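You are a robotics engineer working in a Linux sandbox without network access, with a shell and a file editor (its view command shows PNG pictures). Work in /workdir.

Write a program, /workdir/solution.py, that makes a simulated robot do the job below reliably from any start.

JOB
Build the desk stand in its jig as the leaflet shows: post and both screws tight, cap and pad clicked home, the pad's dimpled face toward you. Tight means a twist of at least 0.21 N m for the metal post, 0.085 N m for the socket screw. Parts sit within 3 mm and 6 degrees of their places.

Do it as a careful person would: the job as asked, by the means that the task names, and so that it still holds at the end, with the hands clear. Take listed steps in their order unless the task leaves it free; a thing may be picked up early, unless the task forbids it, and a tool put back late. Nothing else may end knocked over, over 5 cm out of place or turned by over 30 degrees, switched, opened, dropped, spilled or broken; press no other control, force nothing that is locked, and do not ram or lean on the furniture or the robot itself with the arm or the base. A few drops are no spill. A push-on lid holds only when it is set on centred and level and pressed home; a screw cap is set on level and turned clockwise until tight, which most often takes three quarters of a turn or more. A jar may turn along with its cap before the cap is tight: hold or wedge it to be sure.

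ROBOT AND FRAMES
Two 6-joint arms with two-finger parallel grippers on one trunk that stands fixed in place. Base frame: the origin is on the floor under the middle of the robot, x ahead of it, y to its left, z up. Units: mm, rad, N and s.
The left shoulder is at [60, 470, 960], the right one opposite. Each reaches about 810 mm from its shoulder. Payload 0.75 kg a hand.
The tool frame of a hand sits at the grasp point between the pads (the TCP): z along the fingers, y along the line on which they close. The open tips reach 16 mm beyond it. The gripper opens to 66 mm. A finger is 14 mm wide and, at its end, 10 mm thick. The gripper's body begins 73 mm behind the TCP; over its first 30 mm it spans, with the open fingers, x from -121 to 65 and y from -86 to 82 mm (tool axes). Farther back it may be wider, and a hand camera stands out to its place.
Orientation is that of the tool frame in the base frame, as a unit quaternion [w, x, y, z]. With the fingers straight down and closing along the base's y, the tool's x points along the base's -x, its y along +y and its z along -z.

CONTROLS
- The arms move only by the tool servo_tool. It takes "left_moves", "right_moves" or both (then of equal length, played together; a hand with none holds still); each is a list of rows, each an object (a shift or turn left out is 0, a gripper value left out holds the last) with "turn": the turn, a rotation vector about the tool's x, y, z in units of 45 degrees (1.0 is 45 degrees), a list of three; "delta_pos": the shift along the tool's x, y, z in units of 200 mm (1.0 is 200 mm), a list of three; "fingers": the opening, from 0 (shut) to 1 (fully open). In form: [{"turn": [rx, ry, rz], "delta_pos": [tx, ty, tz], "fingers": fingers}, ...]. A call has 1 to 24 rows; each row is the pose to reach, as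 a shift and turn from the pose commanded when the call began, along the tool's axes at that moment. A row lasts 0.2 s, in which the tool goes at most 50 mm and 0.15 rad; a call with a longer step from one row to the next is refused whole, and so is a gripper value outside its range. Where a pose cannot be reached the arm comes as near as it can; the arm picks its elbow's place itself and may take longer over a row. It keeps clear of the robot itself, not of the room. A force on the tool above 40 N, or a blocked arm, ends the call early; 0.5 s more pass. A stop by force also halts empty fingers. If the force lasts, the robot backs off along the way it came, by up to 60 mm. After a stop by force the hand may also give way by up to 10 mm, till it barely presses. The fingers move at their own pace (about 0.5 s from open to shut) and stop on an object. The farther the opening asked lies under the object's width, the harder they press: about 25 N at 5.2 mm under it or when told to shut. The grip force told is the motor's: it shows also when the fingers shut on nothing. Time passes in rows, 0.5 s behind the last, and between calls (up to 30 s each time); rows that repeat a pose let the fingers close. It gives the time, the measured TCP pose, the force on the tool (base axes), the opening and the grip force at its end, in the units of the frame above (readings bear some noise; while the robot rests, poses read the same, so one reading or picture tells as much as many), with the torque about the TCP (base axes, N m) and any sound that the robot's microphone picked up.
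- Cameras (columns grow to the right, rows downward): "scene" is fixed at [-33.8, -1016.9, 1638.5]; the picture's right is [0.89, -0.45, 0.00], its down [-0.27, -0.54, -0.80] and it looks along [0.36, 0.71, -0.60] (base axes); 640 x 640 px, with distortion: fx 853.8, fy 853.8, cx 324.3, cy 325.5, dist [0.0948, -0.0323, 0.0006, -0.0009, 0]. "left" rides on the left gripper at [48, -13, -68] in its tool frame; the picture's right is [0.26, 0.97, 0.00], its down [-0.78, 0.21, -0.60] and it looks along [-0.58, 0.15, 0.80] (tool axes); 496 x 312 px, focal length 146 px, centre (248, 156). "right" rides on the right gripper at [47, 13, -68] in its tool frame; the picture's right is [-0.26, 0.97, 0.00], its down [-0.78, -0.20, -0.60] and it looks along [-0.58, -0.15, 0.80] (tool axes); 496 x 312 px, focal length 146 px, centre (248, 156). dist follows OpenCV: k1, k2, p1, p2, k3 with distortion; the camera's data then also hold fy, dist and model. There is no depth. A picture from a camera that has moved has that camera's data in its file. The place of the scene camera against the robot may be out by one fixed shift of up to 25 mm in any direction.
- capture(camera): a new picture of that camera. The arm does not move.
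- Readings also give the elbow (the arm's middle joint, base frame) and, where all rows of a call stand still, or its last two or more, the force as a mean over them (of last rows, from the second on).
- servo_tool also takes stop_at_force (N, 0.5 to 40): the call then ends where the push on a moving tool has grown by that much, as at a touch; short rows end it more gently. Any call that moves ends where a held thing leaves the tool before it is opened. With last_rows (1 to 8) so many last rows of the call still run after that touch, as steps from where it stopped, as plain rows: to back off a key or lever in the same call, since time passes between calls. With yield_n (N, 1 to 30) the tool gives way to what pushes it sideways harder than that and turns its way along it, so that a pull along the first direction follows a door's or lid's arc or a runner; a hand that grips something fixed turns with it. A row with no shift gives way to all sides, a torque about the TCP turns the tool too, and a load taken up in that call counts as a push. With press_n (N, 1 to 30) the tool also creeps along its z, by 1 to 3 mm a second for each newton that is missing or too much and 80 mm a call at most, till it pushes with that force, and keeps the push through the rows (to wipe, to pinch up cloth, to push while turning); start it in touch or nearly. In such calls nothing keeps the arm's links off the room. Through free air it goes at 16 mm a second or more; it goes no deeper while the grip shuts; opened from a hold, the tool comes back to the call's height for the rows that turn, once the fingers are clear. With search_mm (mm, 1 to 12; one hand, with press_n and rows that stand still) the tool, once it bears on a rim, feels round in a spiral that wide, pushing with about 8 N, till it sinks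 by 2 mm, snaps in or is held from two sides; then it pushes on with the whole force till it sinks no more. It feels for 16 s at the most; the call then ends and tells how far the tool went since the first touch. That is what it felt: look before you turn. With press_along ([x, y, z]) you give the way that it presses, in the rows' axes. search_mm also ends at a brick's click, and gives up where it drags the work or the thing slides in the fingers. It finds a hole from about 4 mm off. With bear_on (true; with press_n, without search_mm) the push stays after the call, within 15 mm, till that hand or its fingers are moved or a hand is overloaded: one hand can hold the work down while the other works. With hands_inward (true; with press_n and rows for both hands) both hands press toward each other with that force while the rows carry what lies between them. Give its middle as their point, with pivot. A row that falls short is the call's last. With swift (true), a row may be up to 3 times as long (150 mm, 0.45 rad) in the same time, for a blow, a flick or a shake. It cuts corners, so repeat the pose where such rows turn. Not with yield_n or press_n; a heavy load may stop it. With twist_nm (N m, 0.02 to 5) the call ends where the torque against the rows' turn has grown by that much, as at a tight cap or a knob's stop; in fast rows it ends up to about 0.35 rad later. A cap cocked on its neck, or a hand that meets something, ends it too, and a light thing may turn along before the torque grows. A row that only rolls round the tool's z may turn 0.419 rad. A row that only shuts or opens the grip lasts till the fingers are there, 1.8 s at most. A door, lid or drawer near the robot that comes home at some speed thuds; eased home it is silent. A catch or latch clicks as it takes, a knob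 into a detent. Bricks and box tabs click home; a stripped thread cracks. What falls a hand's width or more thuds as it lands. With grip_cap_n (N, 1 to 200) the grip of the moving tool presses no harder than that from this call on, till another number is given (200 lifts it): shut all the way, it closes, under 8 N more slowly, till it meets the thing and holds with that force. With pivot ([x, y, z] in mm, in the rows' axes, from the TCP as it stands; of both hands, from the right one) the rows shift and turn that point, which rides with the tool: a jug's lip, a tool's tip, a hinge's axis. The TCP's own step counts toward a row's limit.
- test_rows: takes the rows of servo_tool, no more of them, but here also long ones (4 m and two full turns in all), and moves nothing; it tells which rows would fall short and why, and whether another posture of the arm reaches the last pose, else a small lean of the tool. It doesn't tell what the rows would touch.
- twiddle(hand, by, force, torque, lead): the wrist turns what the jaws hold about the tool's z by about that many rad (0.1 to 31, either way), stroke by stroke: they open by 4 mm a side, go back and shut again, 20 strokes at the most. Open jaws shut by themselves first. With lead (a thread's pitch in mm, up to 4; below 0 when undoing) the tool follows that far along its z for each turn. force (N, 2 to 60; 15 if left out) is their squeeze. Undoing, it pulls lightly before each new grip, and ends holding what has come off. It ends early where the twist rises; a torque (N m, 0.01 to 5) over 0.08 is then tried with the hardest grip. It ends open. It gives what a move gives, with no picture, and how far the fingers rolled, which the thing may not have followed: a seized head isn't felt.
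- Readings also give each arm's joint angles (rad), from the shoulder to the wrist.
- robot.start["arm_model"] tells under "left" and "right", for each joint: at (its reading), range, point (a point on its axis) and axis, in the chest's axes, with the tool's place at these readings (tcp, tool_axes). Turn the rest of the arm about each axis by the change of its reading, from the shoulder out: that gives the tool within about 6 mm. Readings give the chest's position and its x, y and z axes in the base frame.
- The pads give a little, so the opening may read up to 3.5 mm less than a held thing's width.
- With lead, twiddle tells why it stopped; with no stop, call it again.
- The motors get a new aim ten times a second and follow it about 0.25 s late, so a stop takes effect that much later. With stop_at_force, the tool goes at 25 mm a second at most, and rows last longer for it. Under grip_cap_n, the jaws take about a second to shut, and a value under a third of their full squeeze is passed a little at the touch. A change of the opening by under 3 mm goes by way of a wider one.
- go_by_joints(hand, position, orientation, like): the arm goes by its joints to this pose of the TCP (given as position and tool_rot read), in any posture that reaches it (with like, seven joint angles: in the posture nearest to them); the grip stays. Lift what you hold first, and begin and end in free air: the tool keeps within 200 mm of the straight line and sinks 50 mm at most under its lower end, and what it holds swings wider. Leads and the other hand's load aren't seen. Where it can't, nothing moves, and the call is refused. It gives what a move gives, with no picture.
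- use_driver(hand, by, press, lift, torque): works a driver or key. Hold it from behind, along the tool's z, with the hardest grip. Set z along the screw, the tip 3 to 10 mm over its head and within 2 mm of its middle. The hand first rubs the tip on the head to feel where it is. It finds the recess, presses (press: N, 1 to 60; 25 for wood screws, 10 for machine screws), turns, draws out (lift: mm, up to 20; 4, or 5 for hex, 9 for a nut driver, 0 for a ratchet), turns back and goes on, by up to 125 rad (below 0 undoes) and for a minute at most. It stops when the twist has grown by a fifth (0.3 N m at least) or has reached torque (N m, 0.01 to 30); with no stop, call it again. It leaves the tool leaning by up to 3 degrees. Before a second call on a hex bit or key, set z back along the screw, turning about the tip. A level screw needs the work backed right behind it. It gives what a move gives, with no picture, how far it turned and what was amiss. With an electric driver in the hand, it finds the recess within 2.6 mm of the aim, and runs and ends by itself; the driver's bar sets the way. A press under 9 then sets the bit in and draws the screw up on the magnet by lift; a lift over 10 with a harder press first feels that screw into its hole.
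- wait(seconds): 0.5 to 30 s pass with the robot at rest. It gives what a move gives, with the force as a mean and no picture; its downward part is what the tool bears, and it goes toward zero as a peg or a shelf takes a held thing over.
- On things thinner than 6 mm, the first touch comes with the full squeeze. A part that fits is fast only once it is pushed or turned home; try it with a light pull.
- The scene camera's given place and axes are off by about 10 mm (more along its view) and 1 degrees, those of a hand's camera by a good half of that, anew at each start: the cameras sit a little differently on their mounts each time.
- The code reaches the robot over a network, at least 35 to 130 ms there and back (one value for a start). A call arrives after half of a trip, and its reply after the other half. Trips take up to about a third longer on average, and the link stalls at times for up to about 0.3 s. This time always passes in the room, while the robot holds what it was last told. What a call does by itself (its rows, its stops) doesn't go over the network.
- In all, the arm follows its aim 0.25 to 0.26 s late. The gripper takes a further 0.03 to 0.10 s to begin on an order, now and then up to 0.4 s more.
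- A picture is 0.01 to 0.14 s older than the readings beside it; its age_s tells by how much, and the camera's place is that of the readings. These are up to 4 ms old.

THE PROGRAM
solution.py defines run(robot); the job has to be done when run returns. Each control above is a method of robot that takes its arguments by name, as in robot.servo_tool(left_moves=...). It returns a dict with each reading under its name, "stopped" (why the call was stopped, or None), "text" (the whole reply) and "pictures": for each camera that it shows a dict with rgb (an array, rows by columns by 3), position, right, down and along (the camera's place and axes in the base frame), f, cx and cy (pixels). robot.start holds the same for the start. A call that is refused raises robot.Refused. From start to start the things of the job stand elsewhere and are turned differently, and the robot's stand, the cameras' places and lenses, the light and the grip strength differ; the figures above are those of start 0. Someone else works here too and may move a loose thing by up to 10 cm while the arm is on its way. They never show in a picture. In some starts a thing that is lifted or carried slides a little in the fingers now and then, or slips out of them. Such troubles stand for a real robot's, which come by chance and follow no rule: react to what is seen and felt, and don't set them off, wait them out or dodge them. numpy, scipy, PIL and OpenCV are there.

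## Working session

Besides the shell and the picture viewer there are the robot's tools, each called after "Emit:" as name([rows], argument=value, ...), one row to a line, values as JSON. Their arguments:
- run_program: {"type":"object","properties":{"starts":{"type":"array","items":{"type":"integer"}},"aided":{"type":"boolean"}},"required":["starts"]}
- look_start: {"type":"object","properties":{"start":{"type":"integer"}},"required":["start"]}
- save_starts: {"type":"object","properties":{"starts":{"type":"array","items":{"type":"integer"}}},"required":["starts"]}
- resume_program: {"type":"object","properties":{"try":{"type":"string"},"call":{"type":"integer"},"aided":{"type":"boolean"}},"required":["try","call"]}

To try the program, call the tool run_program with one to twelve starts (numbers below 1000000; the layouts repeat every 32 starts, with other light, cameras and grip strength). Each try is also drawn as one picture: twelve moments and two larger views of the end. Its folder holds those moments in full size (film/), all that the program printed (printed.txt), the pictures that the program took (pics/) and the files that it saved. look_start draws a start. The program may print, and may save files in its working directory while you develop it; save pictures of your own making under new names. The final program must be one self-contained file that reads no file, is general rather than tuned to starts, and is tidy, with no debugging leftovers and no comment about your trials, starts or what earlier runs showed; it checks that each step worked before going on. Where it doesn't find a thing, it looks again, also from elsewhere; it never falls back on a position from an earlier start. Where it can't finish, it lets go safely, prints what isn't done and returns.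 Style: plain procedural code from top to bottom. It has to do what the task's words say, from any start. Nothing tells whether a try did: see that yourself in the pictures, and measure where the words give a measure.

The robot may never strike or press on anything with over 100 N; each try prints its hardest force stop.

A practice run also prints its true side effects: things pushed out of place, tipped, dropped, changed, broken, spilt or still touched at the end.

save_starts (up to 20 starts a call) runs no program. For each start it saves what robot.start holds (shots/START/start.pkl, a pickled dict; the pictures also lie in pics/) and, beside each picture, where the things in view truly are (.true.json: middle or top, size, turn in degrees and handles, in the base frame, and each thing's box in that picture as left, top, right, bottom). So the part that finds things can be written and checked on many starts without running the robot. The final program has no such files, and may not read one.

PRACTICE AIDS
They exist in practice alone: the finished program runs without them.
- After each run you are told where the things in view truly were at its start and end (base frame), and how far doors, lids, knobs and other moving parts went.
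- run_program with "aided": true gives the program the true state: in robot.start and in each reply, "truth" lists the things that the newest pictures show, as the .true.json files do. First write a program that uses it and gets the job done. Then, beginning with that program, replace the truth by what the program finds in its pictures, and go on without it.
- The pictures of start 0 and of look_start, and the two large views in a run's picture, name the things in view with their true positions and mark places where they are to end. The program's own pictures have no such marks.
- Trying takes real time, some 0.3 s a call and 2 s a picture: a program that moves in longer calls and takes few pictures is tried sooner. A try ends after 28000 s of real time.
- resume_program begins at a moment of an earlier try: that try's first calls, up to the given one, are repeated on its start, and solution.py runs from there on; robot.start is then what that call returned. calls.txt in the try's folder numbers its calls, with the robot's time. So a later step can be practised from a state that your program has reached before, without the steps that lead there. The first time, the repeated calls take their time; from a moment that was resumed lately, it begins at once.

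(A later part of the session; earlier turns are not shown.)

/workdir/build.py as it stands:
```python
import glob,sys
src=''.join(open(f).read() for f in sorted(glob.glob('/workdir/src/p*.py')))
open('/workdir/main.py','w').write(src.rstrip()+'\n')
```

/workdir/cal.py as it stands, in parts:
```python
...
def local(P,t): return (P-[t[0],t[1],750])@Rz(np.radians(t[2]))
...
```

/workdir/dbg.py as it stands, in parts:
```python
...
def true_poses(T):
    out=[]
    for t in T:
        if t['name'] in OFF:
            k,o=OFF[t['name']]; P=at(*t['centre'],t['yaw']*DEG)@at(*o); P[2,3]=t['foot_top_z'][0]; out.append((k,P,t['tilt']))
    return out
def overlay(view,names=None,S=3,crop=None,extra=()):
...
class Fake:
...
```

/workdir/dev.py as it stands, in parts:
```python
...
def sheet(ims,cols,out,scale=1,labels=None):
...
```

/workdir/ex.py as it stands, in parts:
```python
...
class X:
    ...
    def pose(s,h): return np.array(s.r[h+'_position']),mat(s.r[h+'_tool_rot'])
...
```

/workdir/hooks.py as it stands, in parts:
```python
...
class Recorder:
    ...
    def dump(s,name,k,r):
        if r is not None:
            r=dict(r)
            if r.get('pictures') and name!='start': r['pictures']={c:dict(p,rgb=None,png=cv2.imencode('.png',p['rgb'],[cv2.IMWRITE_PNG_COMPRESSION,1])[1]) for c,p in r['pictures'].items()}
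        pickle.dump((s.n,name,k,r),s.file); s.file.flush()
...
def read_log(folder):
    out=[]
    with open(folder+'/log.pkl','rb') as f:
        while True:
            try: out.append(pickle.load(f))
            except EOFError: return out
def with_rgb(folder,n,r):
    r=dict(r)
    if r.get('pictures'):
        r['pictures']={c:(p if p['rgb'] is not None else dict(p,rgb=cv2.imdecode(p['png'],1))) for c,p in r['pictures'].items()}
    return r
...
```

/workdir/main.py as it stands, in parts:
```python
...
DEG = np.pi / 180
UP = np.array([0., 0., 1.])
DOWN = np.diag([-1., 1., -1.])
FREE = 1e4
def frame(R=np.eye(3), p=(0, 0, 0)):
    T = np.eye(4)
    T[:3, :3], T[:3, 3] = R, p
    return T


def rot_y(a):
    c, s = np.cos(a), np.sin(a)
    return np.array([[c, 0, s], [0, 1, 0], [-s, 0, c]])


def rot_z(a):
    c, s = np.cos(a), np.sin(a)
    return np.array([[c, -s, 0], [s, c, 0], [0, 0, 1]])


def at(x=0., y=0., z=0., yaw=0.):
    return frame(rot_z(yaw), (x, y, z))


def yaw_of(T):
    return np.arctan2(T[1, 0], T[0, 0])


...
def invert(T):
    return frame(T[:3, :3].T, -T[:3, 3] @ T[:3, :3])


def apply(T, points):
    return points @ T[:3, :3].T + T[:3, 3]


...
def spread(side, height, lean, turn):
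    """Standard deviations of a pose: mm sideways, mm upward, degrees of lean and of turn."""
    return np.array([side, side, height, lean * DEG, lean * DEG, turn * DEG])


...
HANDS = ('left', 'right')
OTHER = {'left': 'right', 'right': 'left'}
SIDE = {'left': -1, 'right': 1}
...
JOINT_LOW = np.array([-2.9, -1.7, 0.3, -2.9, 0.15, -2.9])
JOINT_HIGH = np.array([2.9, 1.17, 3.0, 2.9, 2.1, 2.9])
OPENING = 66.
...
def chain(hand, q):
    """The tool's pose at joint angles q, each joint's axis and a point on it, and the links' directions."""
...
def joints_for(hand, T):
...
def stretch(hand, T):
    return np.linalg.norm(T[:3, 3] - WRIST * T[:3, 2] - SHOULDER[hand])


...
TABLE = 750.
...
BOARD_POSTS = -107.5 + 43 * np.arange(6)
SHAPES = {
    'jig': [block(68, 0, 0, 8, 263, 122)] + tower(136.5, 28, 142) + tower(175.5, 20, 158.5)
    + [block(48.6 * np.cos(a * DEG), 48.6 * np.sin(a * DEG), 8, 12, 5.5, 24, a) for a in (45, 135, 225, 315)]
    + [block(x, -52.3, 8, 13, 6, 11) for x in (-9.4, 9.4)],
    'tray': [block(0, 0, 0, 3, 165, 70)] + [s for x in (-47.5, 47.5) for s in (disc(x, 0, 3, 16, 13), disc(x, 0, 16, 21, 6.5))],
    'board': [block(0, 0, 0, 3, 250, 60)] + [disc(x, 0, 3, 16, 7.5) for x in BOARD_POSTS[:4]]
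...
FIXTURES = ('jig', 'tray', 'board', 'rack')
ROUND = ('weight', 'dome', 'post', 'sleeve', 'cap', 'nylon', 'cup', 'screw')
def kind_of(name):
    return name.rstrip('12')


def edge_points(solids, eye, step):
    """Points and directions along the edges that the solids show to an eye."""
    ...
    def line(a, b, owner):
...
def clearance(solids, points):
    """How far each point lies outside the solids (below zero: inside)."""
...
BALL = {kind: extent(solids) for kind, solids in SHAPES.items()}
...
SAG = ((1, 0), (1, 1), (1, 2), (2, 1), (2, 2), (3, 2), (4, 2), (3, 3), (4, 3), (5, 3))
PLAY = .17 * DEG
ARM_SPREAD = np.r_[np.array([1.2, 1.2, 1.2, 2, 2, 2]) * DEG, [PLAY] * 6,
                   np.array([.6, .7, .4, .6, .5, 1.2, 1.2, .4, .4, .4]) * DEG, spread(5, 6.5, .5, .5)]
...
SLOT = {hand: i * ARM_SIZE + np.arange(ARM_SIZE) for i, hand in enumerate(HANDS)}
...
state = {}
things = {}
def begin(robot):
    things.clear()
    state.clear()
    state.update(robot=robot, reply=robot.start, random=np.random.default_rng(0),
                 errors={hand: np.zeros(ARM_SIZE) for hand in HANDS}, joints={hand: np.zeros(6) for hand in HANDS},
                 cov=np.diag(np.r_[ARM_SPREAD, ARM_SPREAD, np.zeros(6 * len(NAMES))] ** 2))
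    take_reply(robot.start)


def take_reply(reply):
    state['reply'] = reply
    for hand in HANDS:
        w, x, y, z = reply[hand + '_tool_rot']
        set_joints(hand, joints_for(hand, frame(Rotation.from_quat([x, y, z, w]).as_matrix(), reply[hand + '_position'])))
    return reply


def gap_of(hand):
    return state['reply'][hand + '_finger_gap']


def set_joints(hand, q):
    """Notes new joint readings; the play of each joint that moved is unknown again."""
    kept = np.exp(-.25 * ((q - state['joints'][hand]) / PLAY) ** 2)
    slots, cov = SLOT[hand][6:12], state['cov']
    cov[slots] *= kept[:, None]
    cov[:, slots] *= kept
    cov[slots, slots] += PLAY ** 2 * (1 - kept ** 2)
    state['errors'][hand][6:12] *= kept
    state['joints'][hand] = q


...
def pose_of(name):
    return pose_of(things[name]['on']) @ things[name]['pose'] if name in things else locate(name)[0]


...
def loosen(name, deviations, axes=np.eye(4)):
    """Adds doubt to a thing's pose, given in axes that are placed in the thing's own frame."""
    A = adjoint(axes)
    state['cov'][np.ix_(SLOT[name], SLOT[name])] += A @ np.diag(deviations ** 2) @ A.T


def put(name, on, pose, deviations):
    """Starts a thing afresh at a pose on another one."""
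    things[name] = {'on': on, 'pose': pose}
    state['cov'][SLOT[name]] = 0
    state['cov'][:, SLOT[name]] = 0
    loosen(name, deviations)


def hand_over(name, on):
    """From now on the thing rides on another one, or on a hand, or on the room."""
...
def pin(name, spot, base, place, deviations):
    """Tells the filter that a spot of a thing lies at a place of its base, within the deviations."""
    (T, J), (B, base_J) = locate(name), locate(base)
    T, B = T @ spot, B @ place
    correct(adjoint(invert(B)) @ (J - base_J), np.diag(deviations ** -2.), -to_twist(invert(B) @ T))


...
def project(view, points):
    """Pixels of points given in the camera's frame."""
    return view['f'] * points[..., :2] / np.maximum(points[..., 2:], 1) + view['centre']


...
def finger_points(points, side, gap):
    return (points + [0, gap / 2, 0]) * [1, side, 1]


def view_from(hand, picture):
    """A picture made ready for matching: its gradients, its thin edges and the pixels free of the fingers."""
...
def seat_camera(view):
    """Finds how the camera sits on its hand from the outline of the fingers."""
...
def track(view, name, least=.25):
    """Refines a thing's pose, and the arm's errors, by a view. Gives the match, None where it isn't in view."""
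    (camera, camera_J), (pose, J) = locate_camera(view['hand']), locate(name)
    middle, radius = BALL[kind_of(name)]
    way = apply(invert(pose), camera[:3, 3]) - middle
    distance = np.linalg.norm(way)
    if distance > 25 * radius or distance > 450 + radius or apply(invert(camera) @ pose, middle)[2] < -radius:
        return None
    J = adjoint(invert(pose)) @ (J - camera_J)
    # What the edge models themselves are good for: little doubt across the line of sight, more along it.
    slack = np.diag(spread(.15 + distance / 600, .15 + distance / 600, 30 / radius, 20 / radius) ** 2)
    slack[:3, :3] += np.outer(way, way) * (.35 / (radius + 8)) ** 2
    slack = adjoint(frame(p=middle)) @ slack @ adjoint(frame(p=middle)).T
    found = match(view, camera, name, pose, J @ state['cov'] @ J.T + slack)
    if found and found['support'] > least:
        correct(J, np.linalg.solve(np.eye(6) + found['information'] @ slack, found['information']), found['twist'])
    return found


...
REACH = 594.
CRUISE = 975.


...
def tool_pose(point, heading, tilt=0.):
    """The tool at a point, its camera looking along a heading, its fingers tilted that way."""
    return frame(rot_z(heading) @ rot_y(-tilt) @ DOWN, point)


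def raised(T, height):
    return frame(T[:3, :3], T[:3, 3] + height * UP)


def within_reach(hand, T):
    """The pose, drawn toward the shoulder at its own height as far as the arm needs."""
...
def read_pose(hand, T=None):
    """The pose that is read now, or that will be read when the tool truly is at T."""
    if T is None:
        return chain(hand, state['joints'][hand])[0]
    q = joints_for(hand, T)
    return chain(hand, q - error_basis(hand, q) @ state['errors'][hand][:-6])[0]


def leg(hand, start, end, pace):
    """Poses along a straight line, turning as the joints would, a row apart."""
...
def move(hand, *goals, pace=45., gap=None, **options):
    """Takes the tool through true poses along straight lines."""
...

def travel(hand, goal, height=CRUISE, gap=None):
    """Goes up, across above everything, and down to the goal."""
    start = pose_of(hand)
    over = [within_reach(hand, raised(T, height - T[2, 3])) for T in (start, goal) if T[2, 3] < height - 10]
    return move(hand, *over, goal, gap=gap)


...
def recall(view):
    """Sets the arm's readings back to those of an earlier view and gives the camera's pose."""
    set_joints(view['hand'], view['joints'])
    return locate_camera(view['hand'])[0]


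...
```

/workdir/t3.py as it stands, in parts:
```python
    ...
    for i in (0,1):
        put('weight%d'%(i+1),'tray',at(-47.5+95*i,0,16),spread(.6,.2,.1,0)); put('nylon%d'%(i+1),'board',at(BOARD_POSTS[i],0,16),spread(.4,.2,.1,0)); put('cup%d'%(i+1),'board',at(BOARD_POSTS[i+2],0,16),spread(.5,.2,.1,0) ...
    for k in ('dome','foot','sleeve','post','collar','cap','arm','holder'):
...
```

Emit:
run_program(starts=[1])

```text
start 1: the program ran to its end; ended at 35 s after 36 calls; force stops 0; side effects: none; picture: runs/009_start1/film.png
truly, at the start (base frame, mm): foot plate middle [339.0, 169.0, 776.0], turned -68.0 degrees; steel weight middle [465.0, 275.0, 769.0], turned -90.0 degrees; steel weight middle [465.0, 180.0, 769.0], turned -90.0 degrees; base dome middle [330.0, 329.0, 766.0], turned -5.0 degrees; grip sleeve middle [551.0, 328.0, 790.0], turned -49.0 degrees; arm collar middle [641.0, -362.0, 765.0], turned 5.0 degrees; swivel arm middle [343.0, -348.0, 766.0], turned -75.0 degrees; pad holder middle [349.0, -254.0, 766.0], turned 178.0 degrees; brass cup washer middle [516.0, -31.0, 769.0], turned -98.0 degrees; nylon washer middle [522.0, 11.0, 767.0], turned -98.0 degrees; brass cup washer middle [510.0, -74.0, 769.0], turned -98.0 degrees; metal post middle [456.0, 114.0, 805.0], turned -79.0 degrees; post cap middle [309.0, -455.0, 757.0], turned -96.0 degrees; sample charging pad middle [550.0, -345.0, 820.0], turned -90.0 degrees; socket screw middle [524.0, -226.0, 759.0], turned -45.0 degrees; socket screw middle [266.0, 40.0, 759.0], turned 51.0 degrees
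truly, at the end (base frame, mm): foot plate middle [339.0, 169.0, 776.0], turned -68.0 degrees; steel weight middle [465.0, 275.0, 769.0], turned -90.0 degrees; steel weight middle [465.0, 180.0, 769.0], turned -90.0 degrees; base dome middle [330.0, 329.0, 766.0], turned -5.0 degrees; grip sleeve middle [551.0, 328.0, 790.0], turned -49.0 degrees; arm collar middle [641.0, -362.0, 765.0], turned 5.0 degrees; swivel arm middle [343.0, -348.0, 766.0], turned -75.0 degrees; pad holder middle [349.0, -254.0, 766.0], turned 178.0 degrees; nylon washer middle [528.0, 54.0, 767.0], turned -98.0 degrees; brass cup washer middle [516.0, -31.0, 769.0], turned -98.0 degrees; nylon washer middle [522.0, 11.0, 767.0], turned -98.0 degrees; brass cup washer middle [510.0, -74.0, 769.0], turned -98.0 degrees; metal post middle [456.0, 114.0, 805.0], turned -79.0 degrees; post cap middle [309.0, -455.0, 757.0], turned -96.0 degrees; sample charging pad middle [550.0, -345.0, 820.0], turned -90.0 degrees; socket screw middle [266.0, 40.0, 759.0], turned 51.0 degrees
```

```bash
cd /workdir; cat > t4.py <<'E'
from dbg import *
import hooks
f='runs/009_start1'; L=hooks.read_log(f); st=L[0][3]; begin(Fake(st))
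for h in HANDS: seat_camera(view_from(h,st['pictures'][h]))
ims=[]
for n,name,k,r in L[1:]:
    if name!='capture': take_reply(r)
    elif k['camera']=='left':
        v=view_from('left',hooks.with_rgb(f,n,r)['pictures']['left']); cam=recall(v); T=invert(cam)@pose_of('right'); S=2
        im=cv2.resize((255*(v['rgb']/255)**.55).astype(np.uint8),None,fx=S,fy=S,interpolation=cv2.INTER_CUBIC)
        ax=min((0,1),key=lambda a:abs(invert(T)[a,3]))
        def ln(a,b,c): u=project(v,apply(T,np.array([a,b],float)))*S; cv2.line(im,tuple(u[0].astype(int)),tuple(u[1].astype(int)),c,1)
        e=np.eye(3)[ax]
        for a in range(-120,121,40): ln(a*e+[0,0,0],a*e+[0,0,-240],(255,0,0) if a>=0 else (0,0,255))
        for z in range(0,-241,-40): ln(-120*e+[0,0,z],120*e+[0,0,z],(255,160,0))
        ims.append(im[0:430,230:730])
sheet(ims,3,'v/a.png')
E
python t4.py
```

```text
(no output)
```

View /workdir/v/a.png

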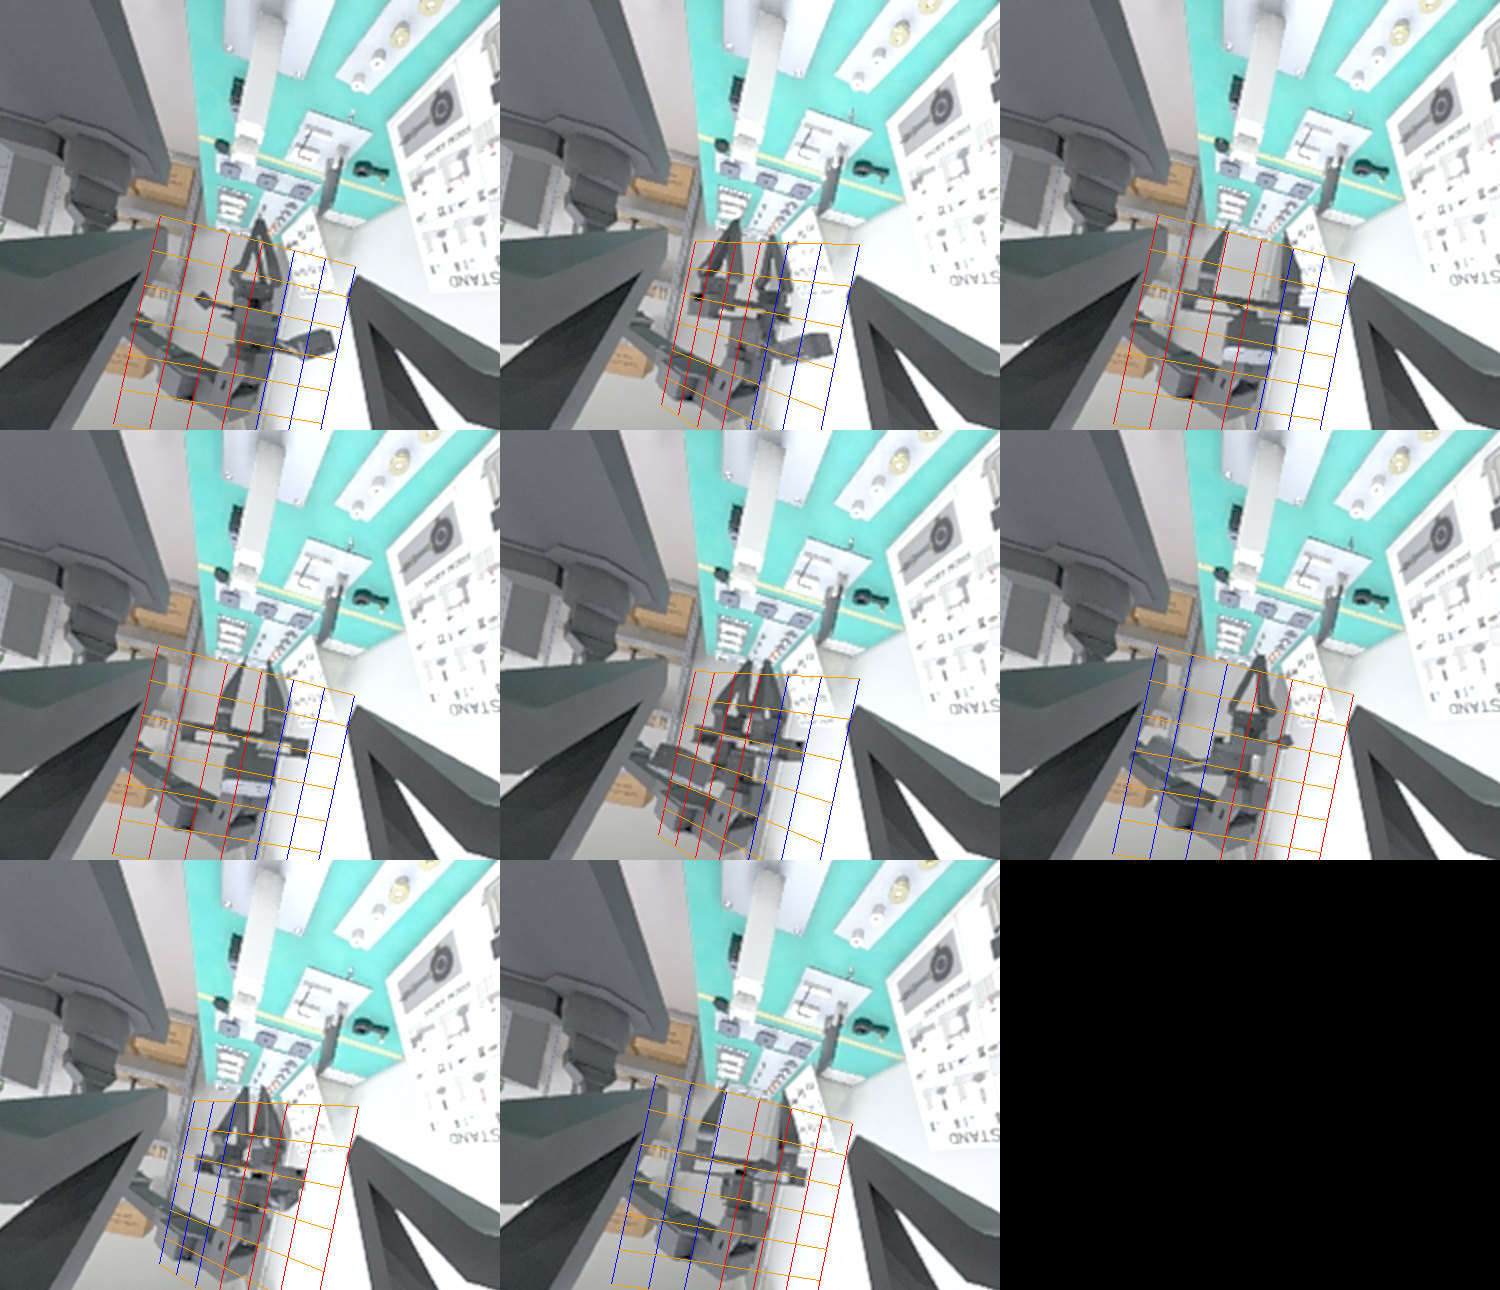

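```bash
cd /workdir; python - <<'E'
s=open('/workdir/src/p2_filter.py').read()
s=s.replace('''    """Notes new joint readings; the play of each joint that moved is unknown again."""
    kept = np.exp(-.25 * ((q - state['joints'][hand]) / PLAY) ** 2)
    slots, cov = SLOT[hand][6:12], state['cov']
''','''    """Notes new joint readings. The play of each joint that moved is unknown again, and its offset drifts."""
    moved = abs(q - state['joints'][hand])
    kept = np.exp(-.25 * (moved / PLAY) ** 2)
    offsets, slots, cov = SLOT[hand][:6], SLOT[hand][6:12], state['cov']
    cov[offsets, offsets] += DRIFT ** 2 * np.minimum(moved + moved.mean(), 1)
''').replace("PLAY = .17 * DEG\n","PLAY, DRIFT = .17 * DEG, .1 * DEG\n")
open('/workdir/src/p2_filter.py','w').write(s)
s=open('/workdir/src/p3_sight.py').read()
s=s.replace("np.outer(way, way) * (.35 / (radius + 8)) ** 2","np.outer(way, way) * (.006 + .3 / (radius + 8)) ** 2")
s+='''def look(hand, *names):
    """Takes a picture and tracks the fixtures, what is built and the named things. Gives their support."""
    view = snapshot(hand)
    support = {}
    for name in dict.fromkeys([name for name in (*FIXTURES, *state['built']) if name not in names] + list(names)):
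        found = track(view, name) if name in things else None
        support[name] = found['support'] if found else None
    return support


'''
open('/workdir/src/p3_sight.py','w').write(s)
s=open('/workdir/src/p2_filter.py').read()
s=s.replace("random=np.random.default_rng(0),","random=np.random.default_rng(0), built=[],")
open('/workdir/src/p2_filter.py','w').write(s)
s=open('/workdir/src/p4_motion.py').read()
a=s.index('def travel')
s=s[:a]+'''def settle(hand, goal, side=.8, height=1.5, tries=5):
    """Repeats a short move until the fingertips are at the goal."""
    for _ in range(tries):
        miss = apply(goal, PINCH) - apply(pose_of(hand), PINCH)
        if np.hypot(*miss[:2]) < side and abs(miss[2]) < height:
            return True
        if move(hand, goal, pace=20)['stopped']:
            break
    return False


def set_gap(hand, gap, **options):
    return order('servo_tool', **{hand + '_moves': [{'fingers': gap / OPENING}] * 2}, **options)


def held_by(hand):
    return next((name for name, thing in things.items() if thing['on'] == hand), None)


def arm_points(hand, T, gap):
    """Points on the fingers, the gripper and the forearm, and how far each is to keep from things."""
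    elbow, wrist = chain(hand, joints_for(hand, T))[2][2:4]
    fingers = [finger_points(FINGER_POINTS, side, gap) for side in (-1, 1)]
    return np.vstack([apply(T, np.vstack(fingers + [BODY_POINTS])), np.linspace(wrist, elbow, 8)])


def room_round(points, but=()):
    """How far points stay from the known things."""
    room = np.full(points.shape[:-1], FREE)
    for name in things:
        if name not in but:
            local, (middle, radius) = apply(invert(pose_of(name)), points), BALL[kind_of(name)]
            near = np.linalg.norm(local - middle, axis=-1) < radius + 60
            room[near] = np.minimum(room[near], clearance(SHAPES[kind_of(name)], local[near]))
    return room


def arm_room(hand, poses, gap, but=()):
    """For each pose, the room that is left between the arm and the things or the table."""
    points = np.array([arm_points(hand, T, gap) for T in poses])
    room = np.minimum(room_round(points, but), points[..., 2] - TABLE + 4)
    return (room - ARM_MARGINS).min(1)


def joints_allow(hand, T):
    q = joints_for(hand, T)
    return stretch(hand, T) <= REACH and (q > JOINT_LOW).all() and (q < JOINT_HIGH).all()


def travel(hand, goal, gap=None):
    """Goes up, across as low as is clear of everything, and down to the goal."""
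    start, load = pose_of(hand), held_by(hand)
    hanging = np.array([[0., 0., 17.]])
    if load:
        hanging = np.vstack([hanging, apply(things[load]['pose'], edge_points(SHAPES[kind_of(load)], FREE * UP, 8.)[0])])
    lowest = [apply(T, hanging)[:, 2].min() for T in (start, goal)]
    far = np.linalg.norm(goal[:2, 3] - start[:2, 3]) > 40 or np.trace(goal[:3, :3].T @ start[:3, :3]) < 2.9
    for level in np.arange(OVER_LOOSE if far else min(lowest), 1100, 20):
        over = [within_reach(hand, raised(T, max(0, level - low))) for T, low in zip((start, goal), lowest)]
        path = over[:1] + leg(hand, *over, 20)
        if (arm_room(hand, path, max(gap or 0, gap_of(hand)), [load]).min() > 6 * far
                and room_round(np.array([apply(T, hanging) for T in path]), [load]).min() > 6 + 8 * far):
            break
    return move(hand, *over, goal, gap=gap)


def park(hand):
    rest = tool_pose((270, -SIDE[hand] * 470, 1040), 0)
    if np.linalg.norm(pose_of(hand)[:3, 3] - rest[:3, 3]) > 60:
        travel(hand, rest)


'''
s=s.replace('''CRUISE = 975.
''','''OVER_LOOSE = TABLE + 130
PINCH = np.array([3., 0., 10.])
FINGER_POINTS = np.vstack([np.linspace(a, b, 6) for a, b in (
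    ((9, 0, 16.5), (22, 7, -55)), ((-2, 0, 16.5), (-23, 6, -46)), ((9, 6, 16.5), (19, 24, -28)), ((-2, 6, 16.5), (-19, 24, -28)),
    ((20, 30, -36), (22, 45, -60)), ((-20, 30, -36), (-22, 45, -60)))])
BODY_POINTS = np.array([(x, y, z) for xs, ys, zs in (
    ((-20, 20), np.linspace(-86, 86, 9), (-73, -103)), ((42, 65), (-26, 0, 26), (-62, -90)),
    ((-45, -70, -95, -121), (-26, 0, 26), (-82, -130)), ((-36, 0, 36), (-36, 0, 36), (-130, -165, -200, -235)))
    for x in xs for y in ys for z in zs], float)
ARM_MARGINS = np.r_[np.zeros(2 * len(FINGER_POINTS)), np.full(len(BODY_POINTS), 6), np.full(8, 42)]
''')
s=s.replace('''    """The tool at a point, its camera looking along a heading, its fingers tilted that way."""
    return frame(rot_z(heading) @ rot_y(-tilt) @ DOWN, point)''','''    """The tool pinching at a point, its camera looking along a heading, its fingers tilted that way."""
    return frame(rot_z(heading) @ rot_y(-tilt) @ DOWN, point) @ frame(p=-PINCH)''')
s=s.replace('''    """Points on the fingers, the gripper and the forearm, and how far each is to keep from things."""''','''    """Points on the fingers, the gripper and the forearm."""''')
open('/workdir/src/p4_motion.py','w').write(s)
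E
cat > src/p6_handling.py <<'E'
# ---------------------------------------------------------------- handling

# Where a part may be pinched: along it, above its foot, its width there, whether only straight across, the grip's cost.
GRIPS = {
    'foot': [(0, 23, 15.6, False, 0)],
    'weight': [(0, 4.5, 56, False, 0)],
    'dome': [(0, 32, 39, False, 0)],
    'post': [(0, 70, 32, False, 0), (0, 98, 21.2, False, 1)],
    'sleeve': [(0, 66, 40, False, 0)],
    'collar': [(0, 10, 42, False, 0)],
    'cap': [(0, 9, 39.2, False, 0)],
    'nylon': [(0, 3.5, 24, False, 0)],
    'arm': [(28, 9, 17.5, True, 0), (0, 9, 24, False, 2)],
    'cup': [(0, 5.5, 22, False, 0)],
    'screw': [(0, 19, 9.6, False, 0)],
    'holder': [(0, 9, 24, False, 0), (34, 20, 17.5, True, 0)],
    'pad': [(0, 105, 8, True, 0)],
}
# Where each part ends: on what, where on it, how far above that its way is free, and where it begins to fit closely.
SEATS = {
    'foot': ('jig', at(z=8), 5, 5),
    'weight1': ('foot', at(z=2.5), 50, 32),
    'weight2': ('foot', at(z=8.5), 44, 26),
    'dome': ('foot', at(z=2.5), 50, 10),
    'post': ('foot', at(z=35.5), 17, 17),
    'sleeve': ('post', at(), 111, 81),
    'collar': ('post', at(z=81), 30, 30),
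    'cap': ('post', at(z=100), 11, 11),
    'nylon1': ('collar', at(50, 0, 12), 19, 19),
    'arm': ('collar', at(50, 0, 14), 17, 17),
    'cup1': ('collar', at(50, 0, 26), 5, 5),
    'nylon2': ('arm', at(89, 0, 12), 20, 20),
    'screw1': ('collar', at(50, 0, 19.5), 12, 12),
    'holder': ('arm', at(89, 0, 14), 18, 18),
    'cup2': ('arm', at(89, 0, 26), 6, 6),
    'screw2': ('arm', at(89, 0, 20), 12, 12),
    'pad': ('holder', at(34, 0, 14), 18, 18),
}
HEADINGS = np.arange(0, 360, 15) * DEG
TILTS = np.array([0, 6, 12, 18, 24, 30, 36, 42, 48, -12, -24]) * DEG


def upright(T):
    return at(*T[:3, 3], yaw_of(T))


def seat_of(name):
    """Where a part is to end, turned as the jig is."""
    base, place = SEATS[name][:2]
    return at(*(pose_of(base) @ place)[:3, 3], yaw_of(pose_of('jig')))


def wide_for(width):
    return min(OPENING, width + 18)


def efforts(hand, name, poses, gap, lift):
    """What it costs to have the hand at each pose and to come down to it from higher up; FREE where it can't."""
    costs = np.full(len(poses), FREE)
    able = [i for i, T in enumerate(poses) if joints_allow(hand, T) and joints_allow(hand, raised(T, lift))]
    if able:
        room = arm_room(hand, [poses[i] for i in able], gap, [name])
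        for i, spare in zip(able, room):
            q = joints_for(hand, poses[i])
            if spare > 0:
                costs[i] = (q[5] / 2.2) ** 2 + (q[3] / .8) ** 2 + 6 / (spare + 1) + max(0, stretch(hand, poses[i]) - 570) / 20
    return costs


def plan(name, target, lift, hands=HANDS, tilts=TILTS):
    """The best hand and grip for taking a part from where it is to a target pose."""
    kind, start = kind_of(name), upright(pose_of(name))
    best = {'cost': FREE}
    for hand in hands:
        for along, height, width, across, cost in GRIPS[kind]:
            headings = np.array([0, np.pi]) if across else HEADINGS
            for tilt in tilts:
                grips = [tool_pose((along, 0, height), heading, tilt) for heading in headings]
                own = np.array([clearance(SHAPES[kind], np.vstack([apply(grip, finger_points(FINGER_POINTS, side, width + 4))
                                                                   for side in (-1, 1)])).min() for grip in grips])
                taking = efforts(hand, name, [start @ grip for grip in grips], wide_for(width), 30) + FREE * (own < 0)
                if taking.min() >= FREE:
                    continue
                giving = efforts(hand, name, [target @ grip for grip in grips], width + 6, lift)
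                i, j = (taking.argmin(), giving.argmin()) if kind in ROUND else [(taking + giving).argmin()] * 2
                total = taking[i] + giving[j] + cost + (tilt / .3) ** 2
                if total < best['cost']:
                    best = {'cost': total, 'hand': hand, 'grip': grips[i], 'width': width, 'turn': headings[j] - headings[i]}
    return best if best['cost'] < FREE else None


def pick(name, way):
    hand, kind = way['hand'], kind_of(name)
    top = max(s[4] for s in SHAPES[kind])

    def grip(height=0.):
        return within_reach(hand, raised(upright(pose_of(name)) @ way['grip'], height))

    clear = top - apply(way['grip'], PINCH)[2] + 7
    park(OTHER[hand])
    travel(hand, grip(clear + 30), gap=wide_for(way['width']))
    if things[name]['on'] is None:
        loosen(name, spread(2.5, .1, .1, 0 if kind in ROUND else 2))
    look(hand, name)
    move(hand, grip(clear + 8), pace=20)
    settle(hand, grip(clear + 6), 1.5, 5)
    look(hand, name)
    move(hand, grip(2), pace=10)
    settle(hand, grip(), 1.2, 1.)
    look(hand, name)
    settle(hand, grip(), 1.2, 1.)
    set_gap(hand, 0)
    hand_over(name, hand)
    spot = invert(things[name]['pose']) @ frame(p=PINCH)
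    loosen(name, np.array([.7, 2, .4, 2 * DEG, 1.5 * DEG, 2 * DEG]), spot)
    axis = at(*apply(way['grip'], PINCH))
    pin(name, axis @ frame(way['grip'][:3, :3]), hand, frame(p=PINCH), np.array([FREE, .2, FREE, .7 * DEG, FREE, FREE]))
    look(hand, name)
    move(hand, within_reach(hand, raised(pose_of(hand), 25)), pace=10)
    loosen(name, np.array([.4, .1, .4, .5 * DEG, 2 * DEG, .5 * DEG]), spot)
    look(hand, name)


def tool_for(name, hand, target):
    """The tool's pose that brings the held part to a target; a round part keeps the turn that it has."""
    if kind_of(name) in ROUND:
        target = at(*target[:3, 3], state['turn'])
    return target @ invert(things[name]['pose'])


def bring(name, way):
    hand = way['hand']
    _, _, free, close = SEATS[name]
    state['turn'] = yaw_of(seat_of(name)) + way['turn']

    def goal(height):
        return tool_for(name, hand, raised(seat_of(name), height))

    travel(hand, within_reach(hand, goal(free + 25)))
    loosen(name, np.array([.4, .1, .4, .5 * DEG, 2 * DEG, .5 * DEG]), invert(things[name]['pose']) @ frame(p=PINCH))
    look(hand, name)
    move(hand, goal(free + 10), pace=10)
    look(hand, name)
    if free > close:
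        settle(hand, goal(free + 7), 1.5, 5)
    move(hand, goal(close + 6), pace=10)
    look(hand, name)
    settle(hand, goal(close + 4), .7, 2.5)
    look(hand, name)
    settle(hand, goal(close + 3), .7, 2.5)


def press(hand, force, **options):
    along = (read_pose(hand)[:3, :3].T @ (read_pose(hand)[:3, :3] @ pose_of(hand)[:3, :3].T @ -UP)).tolist()
    return order('servo_tool', **{hand + '_moves': [{}] * options.pop('rows', 8)}, press_n=force, press_along=along, **options)


def above_seat(name):
    return (pose_of(name) - seat_of(name))[:3, 3]


def let_go(name, way):
    hand = way['hand']
    base, place = SEATS[name][:2]
    set_gap(hand, min(OPENING, way['width'] + 8))
    turn = yaw_of(invert(pose_of(base)) @ pose_of(name)) if kind_of(name) in ROUND else 0
    put(name, base, place @ at(yaw=turn), spread(.5, 1.5, .5, 0 if kind_of(name) in ROUND else 2))
    move(hand, within_reach(hand, raised(pose_of(hand), 35)), pace=12)
    look(hand, name)
    state['built'].append(name)


E
cat > trace.py <<'E'
"""dev only: tracing and checkpoints"""
import os,pickle,cv2,numpy as np,main as M,hooks,dbg
from main import *
VERB={'look':True,'move':False}
def n(): return state['robot'].n
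def say(*a): print(f"[{n()}]",*a,flush=True)
_snap,_look,_order,_settle=M.snapshot,M.look,M.order,M.settle
last={}
def snapshot(hand):
    last['view']=_snap(hand); return last['view']
def look(hand,*names,**k):
    s=_look(hand,*names,**k)
    if VERB['look']:
        t=' '.join(f"{a}:{b:.2f}" for a,b in s.items() if b is not None and (a in names or b<.3))
        x=held_by(hand)
        if x:
            T=things[x]['pose']; t+=f" inhand {T[:3,3].round(1)} ax {(T[:2,2]/DEG).round(1)}"
            if x in SEATS and SEATS[x][0] in things and np.linalg.norm(above_seat(x)[:2])<20: t+=f" off {above_seat(x).round(1)}"
        say('look',hand[0],t)
    return s
def order(control,**k):
    r=_order(control,**k)
    if r['stopped'] or control!='servo_tool' or 'press_n' in k or 'sound' in r['text'] or 'microphone' in r['text']:
        h=k.get('hand') or ('left' if 'left_moves' in k else 'right')
        txt=[l for l in r['text'].split('\n') if l.strip() and not l.startswith(('left_','right_','time','chest'))]
        x=held_by(h)
        say(control,{a:b for a,b in k.items() if 'moves' not in a and a not in('press_along','hand')},'|',' '.join(txt)[:400],'| F',r[h+'_force'],'gap',r[h+'_finger_gap'],above_seat(x).round(1) if x in SEATS and SEATS[x][0] in things else pose_of(h)[:3,3].round(1))
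    return r
def settle(hand,goal,*a,**k):
    n0=n(); r=_settle(hand,goal,*a,**k)
    if VERB['move'] or not r: say('settle',r,n()-n0,(apply(pose_of(hand),PINCH)-apply(goal,PINCH)).round(1))
    return r
M.snapshot,M.look,M.order,M.settle=snapshot,look,order,settle
def save(tag):
    pickle.dump(({k:v for k,v in state.items() if k!='robot'},dict(things),n()),open(f'ck_{tag}.pkl','wb')); say('CK',tag)
def restore(robot,path):
    s,t,k=pickle.load(open(path,'rb')); state.clear(); state.update(s); things.clear(); things.update(t)
    state['robot']=hooks.Recorder(robot,k) if not isinstance(robot,hooks.Replay) else robot
def shot(tag,crop=(130,0,370,190)):
    cv2.imwrite(f'o_{n():03d}_{tag}.png',dbg.overlay(last['view'],crop=crop,S=3)[...,::-1])
def told(kind):
    return [(P[:3,3].round(1).tolist(),round(yaw_of(P)/DEG),t) for k,P,t in dbg.true_poses(state['robot'].truth or []) if k==kind]
E
cat > solution.py <<'E'
import sys,os; os.environ['OPENBLAS_NUM_THREADS']='1'; sys.path.insert(0,'/workdir')
import main as M, hooks, pickle
from main import *
import importlib.util; sp=importlib.util.spec_from_file_location('tr','/workdir/trace.py'); tr=importlib.util.module_from_spec(sp); sp.loader.exec_module(tr)
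from main import *
say=tr.say
def run(robot):
    begin(hooks.Recorder(robot)); tr.VERB['move']=True
    for h in HANDS: seat_camera(view_from(h,robot.start['pictures'][h]))
    th=pickle.load(open('/workdir/c3w.pkl','rb'))[0]
    for n in ['jig']+list(th):
        v=th[n]
        if n!='pad': put(n,None,at(v[0],v[1],TABLE,v[2]*DEG),spread(1,.1,.1,0 if kind_of(n) in ROUND else 1))
    put('pad','rack',at(0,0,9),spread(1.5,.3,1,1.5))
    for i in (0,1):
        put('weight%d'%(i+1),'tray',at(-47.5+95*i,0,16),spread(.6,.2,.1,0)); put('nylon%d'%(i+1),'board',at(BOARD_POSTS[i],0,16),spread(.4,.2,.1,0)); put('cup%d'%(i+1),'board',at(BOARD_POSTS[i+2],0,16),spread(.5,.2,.1,0))
    tr.VERB['look']=False
    for hand,L in (('right',[(340,-120,30,0),(440,-130,-10,15),(440,-350,20,15)]),('left',[(340,-30,0,0),(340,60,-30,0),(440,130,10,15)])):
        park(OTHER[hand])
        for x,y,h,t in L:
            move(hand,within_reach(hand,tool_pose((x,y,965),h*DEG,t*DEG))); look(hand,'jig',*things)
    tr.VERB['look']=True; tr.save('survey')
    for name in ('foot','weight2','weight1'):
        if name=='weight2':
            things['weight1'],things['weight2']=things['weight1'],things['weight2']
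        name={'weight2':'weight1','weight1':'weight2'}.get(name,name)
        way=plan(name,seat_of(name),SEATS[name][2]+10); h=way['hand']
        say(name,h,'cost %.1f'%way['cost'],'tilt',round(np.arccos(-way['grip'][2,2])/DEG))
        pick(name,way); tr.shot(name); say('gap',gap_of(h),state['reply'][h+'_gripper_force'],pose_of(name)[:3,3].round(1),tr.told(kind_of(name)))
        bring(name,way); tr.shot(name); say(pose_of(name)[:3,3].round(1),tr.told(kind_of(name))); tr.save(name+'_hover')
        press(h,5,search_mm=4); look(h,name); tr.shot(name)
        let_go(name,way); tr.shot(name); say('end',pose_of(name)[:3,3].round(1),tr.told(kind_of(name))); tr.save(name)
E
python build.py; mv trace.py tracer.py; sed -i 's/^import importlib.util.*/import tracer as tr/' solution.py; python -c "import solution"
```

```text
(no output)
```

Emit:
run_program(starts=[0], aided=true)

```text
start 0: the program crashed; ended at 74 s after 45 calls; force stops 0; side effects: ds foot is still touched; picture: runs/010_start0/film.png
truly, at the start (base frame, mm): foot plate middle [363.0, 71.0, 776.0], turned 0.0 degrees; steel weight middle [525.0, 226.0, 769.0], turned -91.0 degrees; steel weight middle [522.0, 131.0, 769.0], turned -91.0 degrees; base dome middle [404.0, 213.0, 766.0], turned 24.0 degrees; grip sleeve middle [627.0, 192.0, 790.0], turned 33.0 degrees; arm collar middle [376.0, -308.0, 765.0], turned -114.0 degrees; swivel arm middle [553.0, -270.0, 766.0], turned 162.0 degrees; pad holder middle [461.0, -293.0, 766.0], turned 103.0 degrees; nylon washer middle [558.0, 54.0, 767.0], turned -90.0 degrees; brass cup washer middle [558.0, -32.0, 769.0], turned -90.0 degrees; nylon washer middle [558.0, 11.0, 767.0], turned -90.0 degrees; brass cup washer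 middle [558.0, -75.0, 769.0], turned -90.0 degrees; metal post middle [445.0, 314.0, 805.0], turned 137.0 degrees; post cap middle [432.0, -410.0, 757.0], turned -170.0 degrees; sample charging pad middle [585.0, -443.0, 820.0], turned -91.0 degrees; socket screw middle [596.0, 127.0, 759.0], turned -139.0 degrees
truly, at the end (base frame, mm): foot plate middle [405.0, -56.0, 797.0], turned -94.0 degrees; steel weight middle [525.0, 226.0, 769.0], turned -91.0 degrees; steel weight middle [522.0, 131.0, 769.0], turned -91.0 degrees; base dome middle [404.0, 213.0, 766.0], turned 24.0 degrees; grip sleeve middle [627.0, 192.0, 790.0], turned 33.0 degrees; arm collar middle [376.0, -308.0, 765.0], turned -114.0 degrees; swivel arm middle [553.0, -270.0, 766.0], turned 162.0 degrees; pad holder middle [461.0, -293.0, 766.0], turned 103.0 degrees; nylon washer middle [558.0, 54.0, 767.0], turned -90.0 degrees; brass cup washer middle [558.0, -32.0, 769.0], turned -90.0 degrees; nylon washer middle [558.0, 11.0, 767.0], turned -90.0 degrees; brass cup washer middle [558.0, -75.0, 769.0], turned -90.0 degrees; metal post middle [445.0, 314.0, 805.0], turned 137.0 degrees; post cap middle [432.0, -410.0, 757.0], turned -170.0 degrees; sample charging pad middle [585.0, -443.0, 820.0], turned -91.0 degrees; socket screw middle [596.0, 127.0, 759.0], turned -139.0 degrees
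[14] CK survey
[14] foot right cost 2.4 tilt 12
[17] look r foot:0.69
[22] settle True 4 [0.5 0.3 0.1]
[23] look r foot:0.68
[27] settle True 3 [ 0.6 -0.7  0.4]
[28] look r foot:0.57
[28] settle True 0 [ 0.   0.4 -0.2]
[30] look r foot:0.59 inhand [ 7.8 -0.1 32.6] ax [-11.5   0.1]
[32] look r foot:0.57 inhand [ 7.9 -0.  32.4] ax [-11.4  -0. ]
[32] gap 14.8 25.3 [356.2  75.8 756.4] [([355.9, 78.0, 756.0], 1, 1)]
[34] look r foot:0.67 inhand [ 7.9 -0.  32.4] ax [-11.6   0.1] off [ 5.7  1.3 51.8]
[36] look r foot:0.66 inhand [ 7.9 -0.1 32.3] ax [-11.7   0.2] off [ 0.7  1.1 14.7]
[38] look r foot:0.64 inhand [ 8.  -0.1 32.3] ax [-11.7   0.2] off [-0.3  0.9  9.8]
[39] settle True 1 [-0.  -0.2 -0.5]
[40] look r foot:0.64 inhand [ 8.  -0.1 32.3] ax [-11.7   0.3] off [-0.2 -0.4  7.9]
[40] settle True 0 [-0.1 -0.2 -0.1]
[40] [414.5 -45.7 765.8] [([414.0, -45.0, 766.0], -90, 0)]
[40] CK foot_hover
[41] servo_tool {'press_n': 5, 'search_mm': 4} | right joints allow a turn about the tool's z of: [1.745, -4.363] the right tool went since the first touch: [0.1, -1.5, -0.2] | F [7.4, 10.7, 8.3] gap 14.8 [ 1.2 -1.1  0.1]
[42] look r foot:0.54 inhand [ 8.  -0.1 32.3] ax [-11.7   0.4] off [ 0.9 -1.  -0.2]
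[45] look r foot:0.20
[45] end [414.7 -45.3 758. ] [([411.0, -56.4, 750.0], -94, 20)]
[45] CK foot
Traceback (most recent call last):
  File "solution.py", line 27, in run
    way=plan(name,seat_of(name),SEATS[name][2]+10); h=way['hand']
                                                      ~~~^^^^^^^^
TypeError: 'NoneType' object is not subscriptable
```

```bash
cd /workdir; cat > show.py <<'E'
import sys,glob
from dev import sheet
f=sorted(glob.glob(sys.argv[1]+'/o_*.png'),key=lambda s:int(s.split('/o_')[1].split('_')[0])); a=int(sys.argv[2]) if len(sys.argv)>2 else 0; b=int(sys.argv[3]) if len(sys.argv)>3 else 99
f=f[a:b]; sheet(f,4 if len(f)>6 else min(3,len(f)),'v/a.png',scale=.55 if len(f)>6 else .7,labels=[x.split('o_')[-1][:-4] for x in f])
E
python show.py runs/010_start0; cat > calls.py <<'E'
import sys,hooks,numpy as np
from main import *
np.set_printoptions(suppress=True,precision=1,linewidth=200)
for n,name,k,r in hooks.read_log(sys.argv[1]):
    if int(sys.argv[2])<=n<=int(sys.argv[3]) and name not in('capture','start'):
        h=k.get('hand') or ('left' if 'left_moves' in k else 'right'); rows=k.get(h+'_moves',[{}]); w,x,y,z=r[h+'_tool_rot']; R=Rotation.from_quat([x,y,z,w]).as_matrix()
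        print(n,r['time'],name[:5],h[0],len(rows),R@np.array(rows[-1].get('delta_pos',[0,0,0]))*200,'->',r[h+'_position'],(R[:2,2]/DEG),'F',r[h+'_force'],'gap',r[h+'_finger_gap'],r[h+'_gripper_force'],r['stopped'] or '')
E
python calls.py runs/010_start0 33 45; python -c "
import hooks
print([l for l in hooks.read_log('runs/010_start0') if l[0]==41][0][3]['text'])"
```

```text
33 47.8 servo r 18 [-125.1  -55.    30.9] -> [419.6, -46.6, 842.4] [10.5 -1.4] F [1.2, 2.5, 2.3] gap 14.8 25.1 
35 49.6 servo r 4 [ -5.7  -1.6 -36.6] -> [415.4, -46.0, 805.2] [10.  -2.9] F [1.4, 1.2, 1.5] gap 14.8 25.4 
37 50.9 servo r 1 [-0.7 -1.1 -3.7] -> [414.5, -46.3, 800.0] [10.1 -2.6] F [2.7, 2.6, 1.2] gap 14.8 25.4 
39 52.3 servo r 1 [ 0.2 -0.9 -0.8] -> [414.8, -47.2, 798.2] [10.1 -3. ] F [0.1, 1.4, 2.4] gap 14.8 25.1 
41 70.8 servo r 8 [0. 0. 0.] -> [415.5, -48.5, 789.8] [11.  -1.9] F [7.4, 10.7, 8.3] gap 14.8 25.1 
43 72.6 servo r 2 [0. 0. 0.] -> [414.3, -52.6, 785.8] [10.7 -2.4] F [4.1, 5.8, 1.9] gap 24.4 1.4 
44 74.0 servo r 3 [ 0.5  0.9 34.9] -> [411.8, -59.6, 802.7] [ 9.8 -3.7] F [1.5, 2.9, 0.7] gap 24.4 5.6 
time: 70.8
left_position: [268.9, 467.8, 1047.8]
left_tool_rot: [-0.009, -0.007, 1.0, -0.012]
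left_force: [1.7, 0.0, 0.0]
left_mean force: [1.36, -0.25, 0.06]
left_moment: [0.0, -0.01, 0.0]
left_finger_gap: 65.9
left_gripper_force: 0.1
left_joint angles: [-0.014, -0.487, 0.0, 2.077, 0.024, 1.569, 0.0]
left_elbow: [-27.1, 470.0, 1252.6]
right_position: [415.5, -48.5, 789.8]
right_tool_rot: [0.098, 0.147, 0.984, -0.002]
right_force: [7.4, 10.7, 8.3]
right_mean force: [1.81, 1.9, 6.97]
right_moment: [-0.29, 0.4, -0.05]
right_finger_gap: 14.8
right_gripper_force: 25.1
right_joint angles: [0.934, 0.838, 0.0, 1.185, -0.202, 1.038, 1.325]
right_elbow: [215.6, -259.9, 1118.1]
right joints allow a turn about the tool's z of: [1.745, -4.363]
the right tool went since the first touch: [0.1, -1.5, -0.2]
chest position: [-0.2, 0.1, 960.0]
chest axes: [[1.0, 0.0, 0.0001], [0.0, 1.0, -0.0001], [-0.0001, 0.0001, 1.0]]
```

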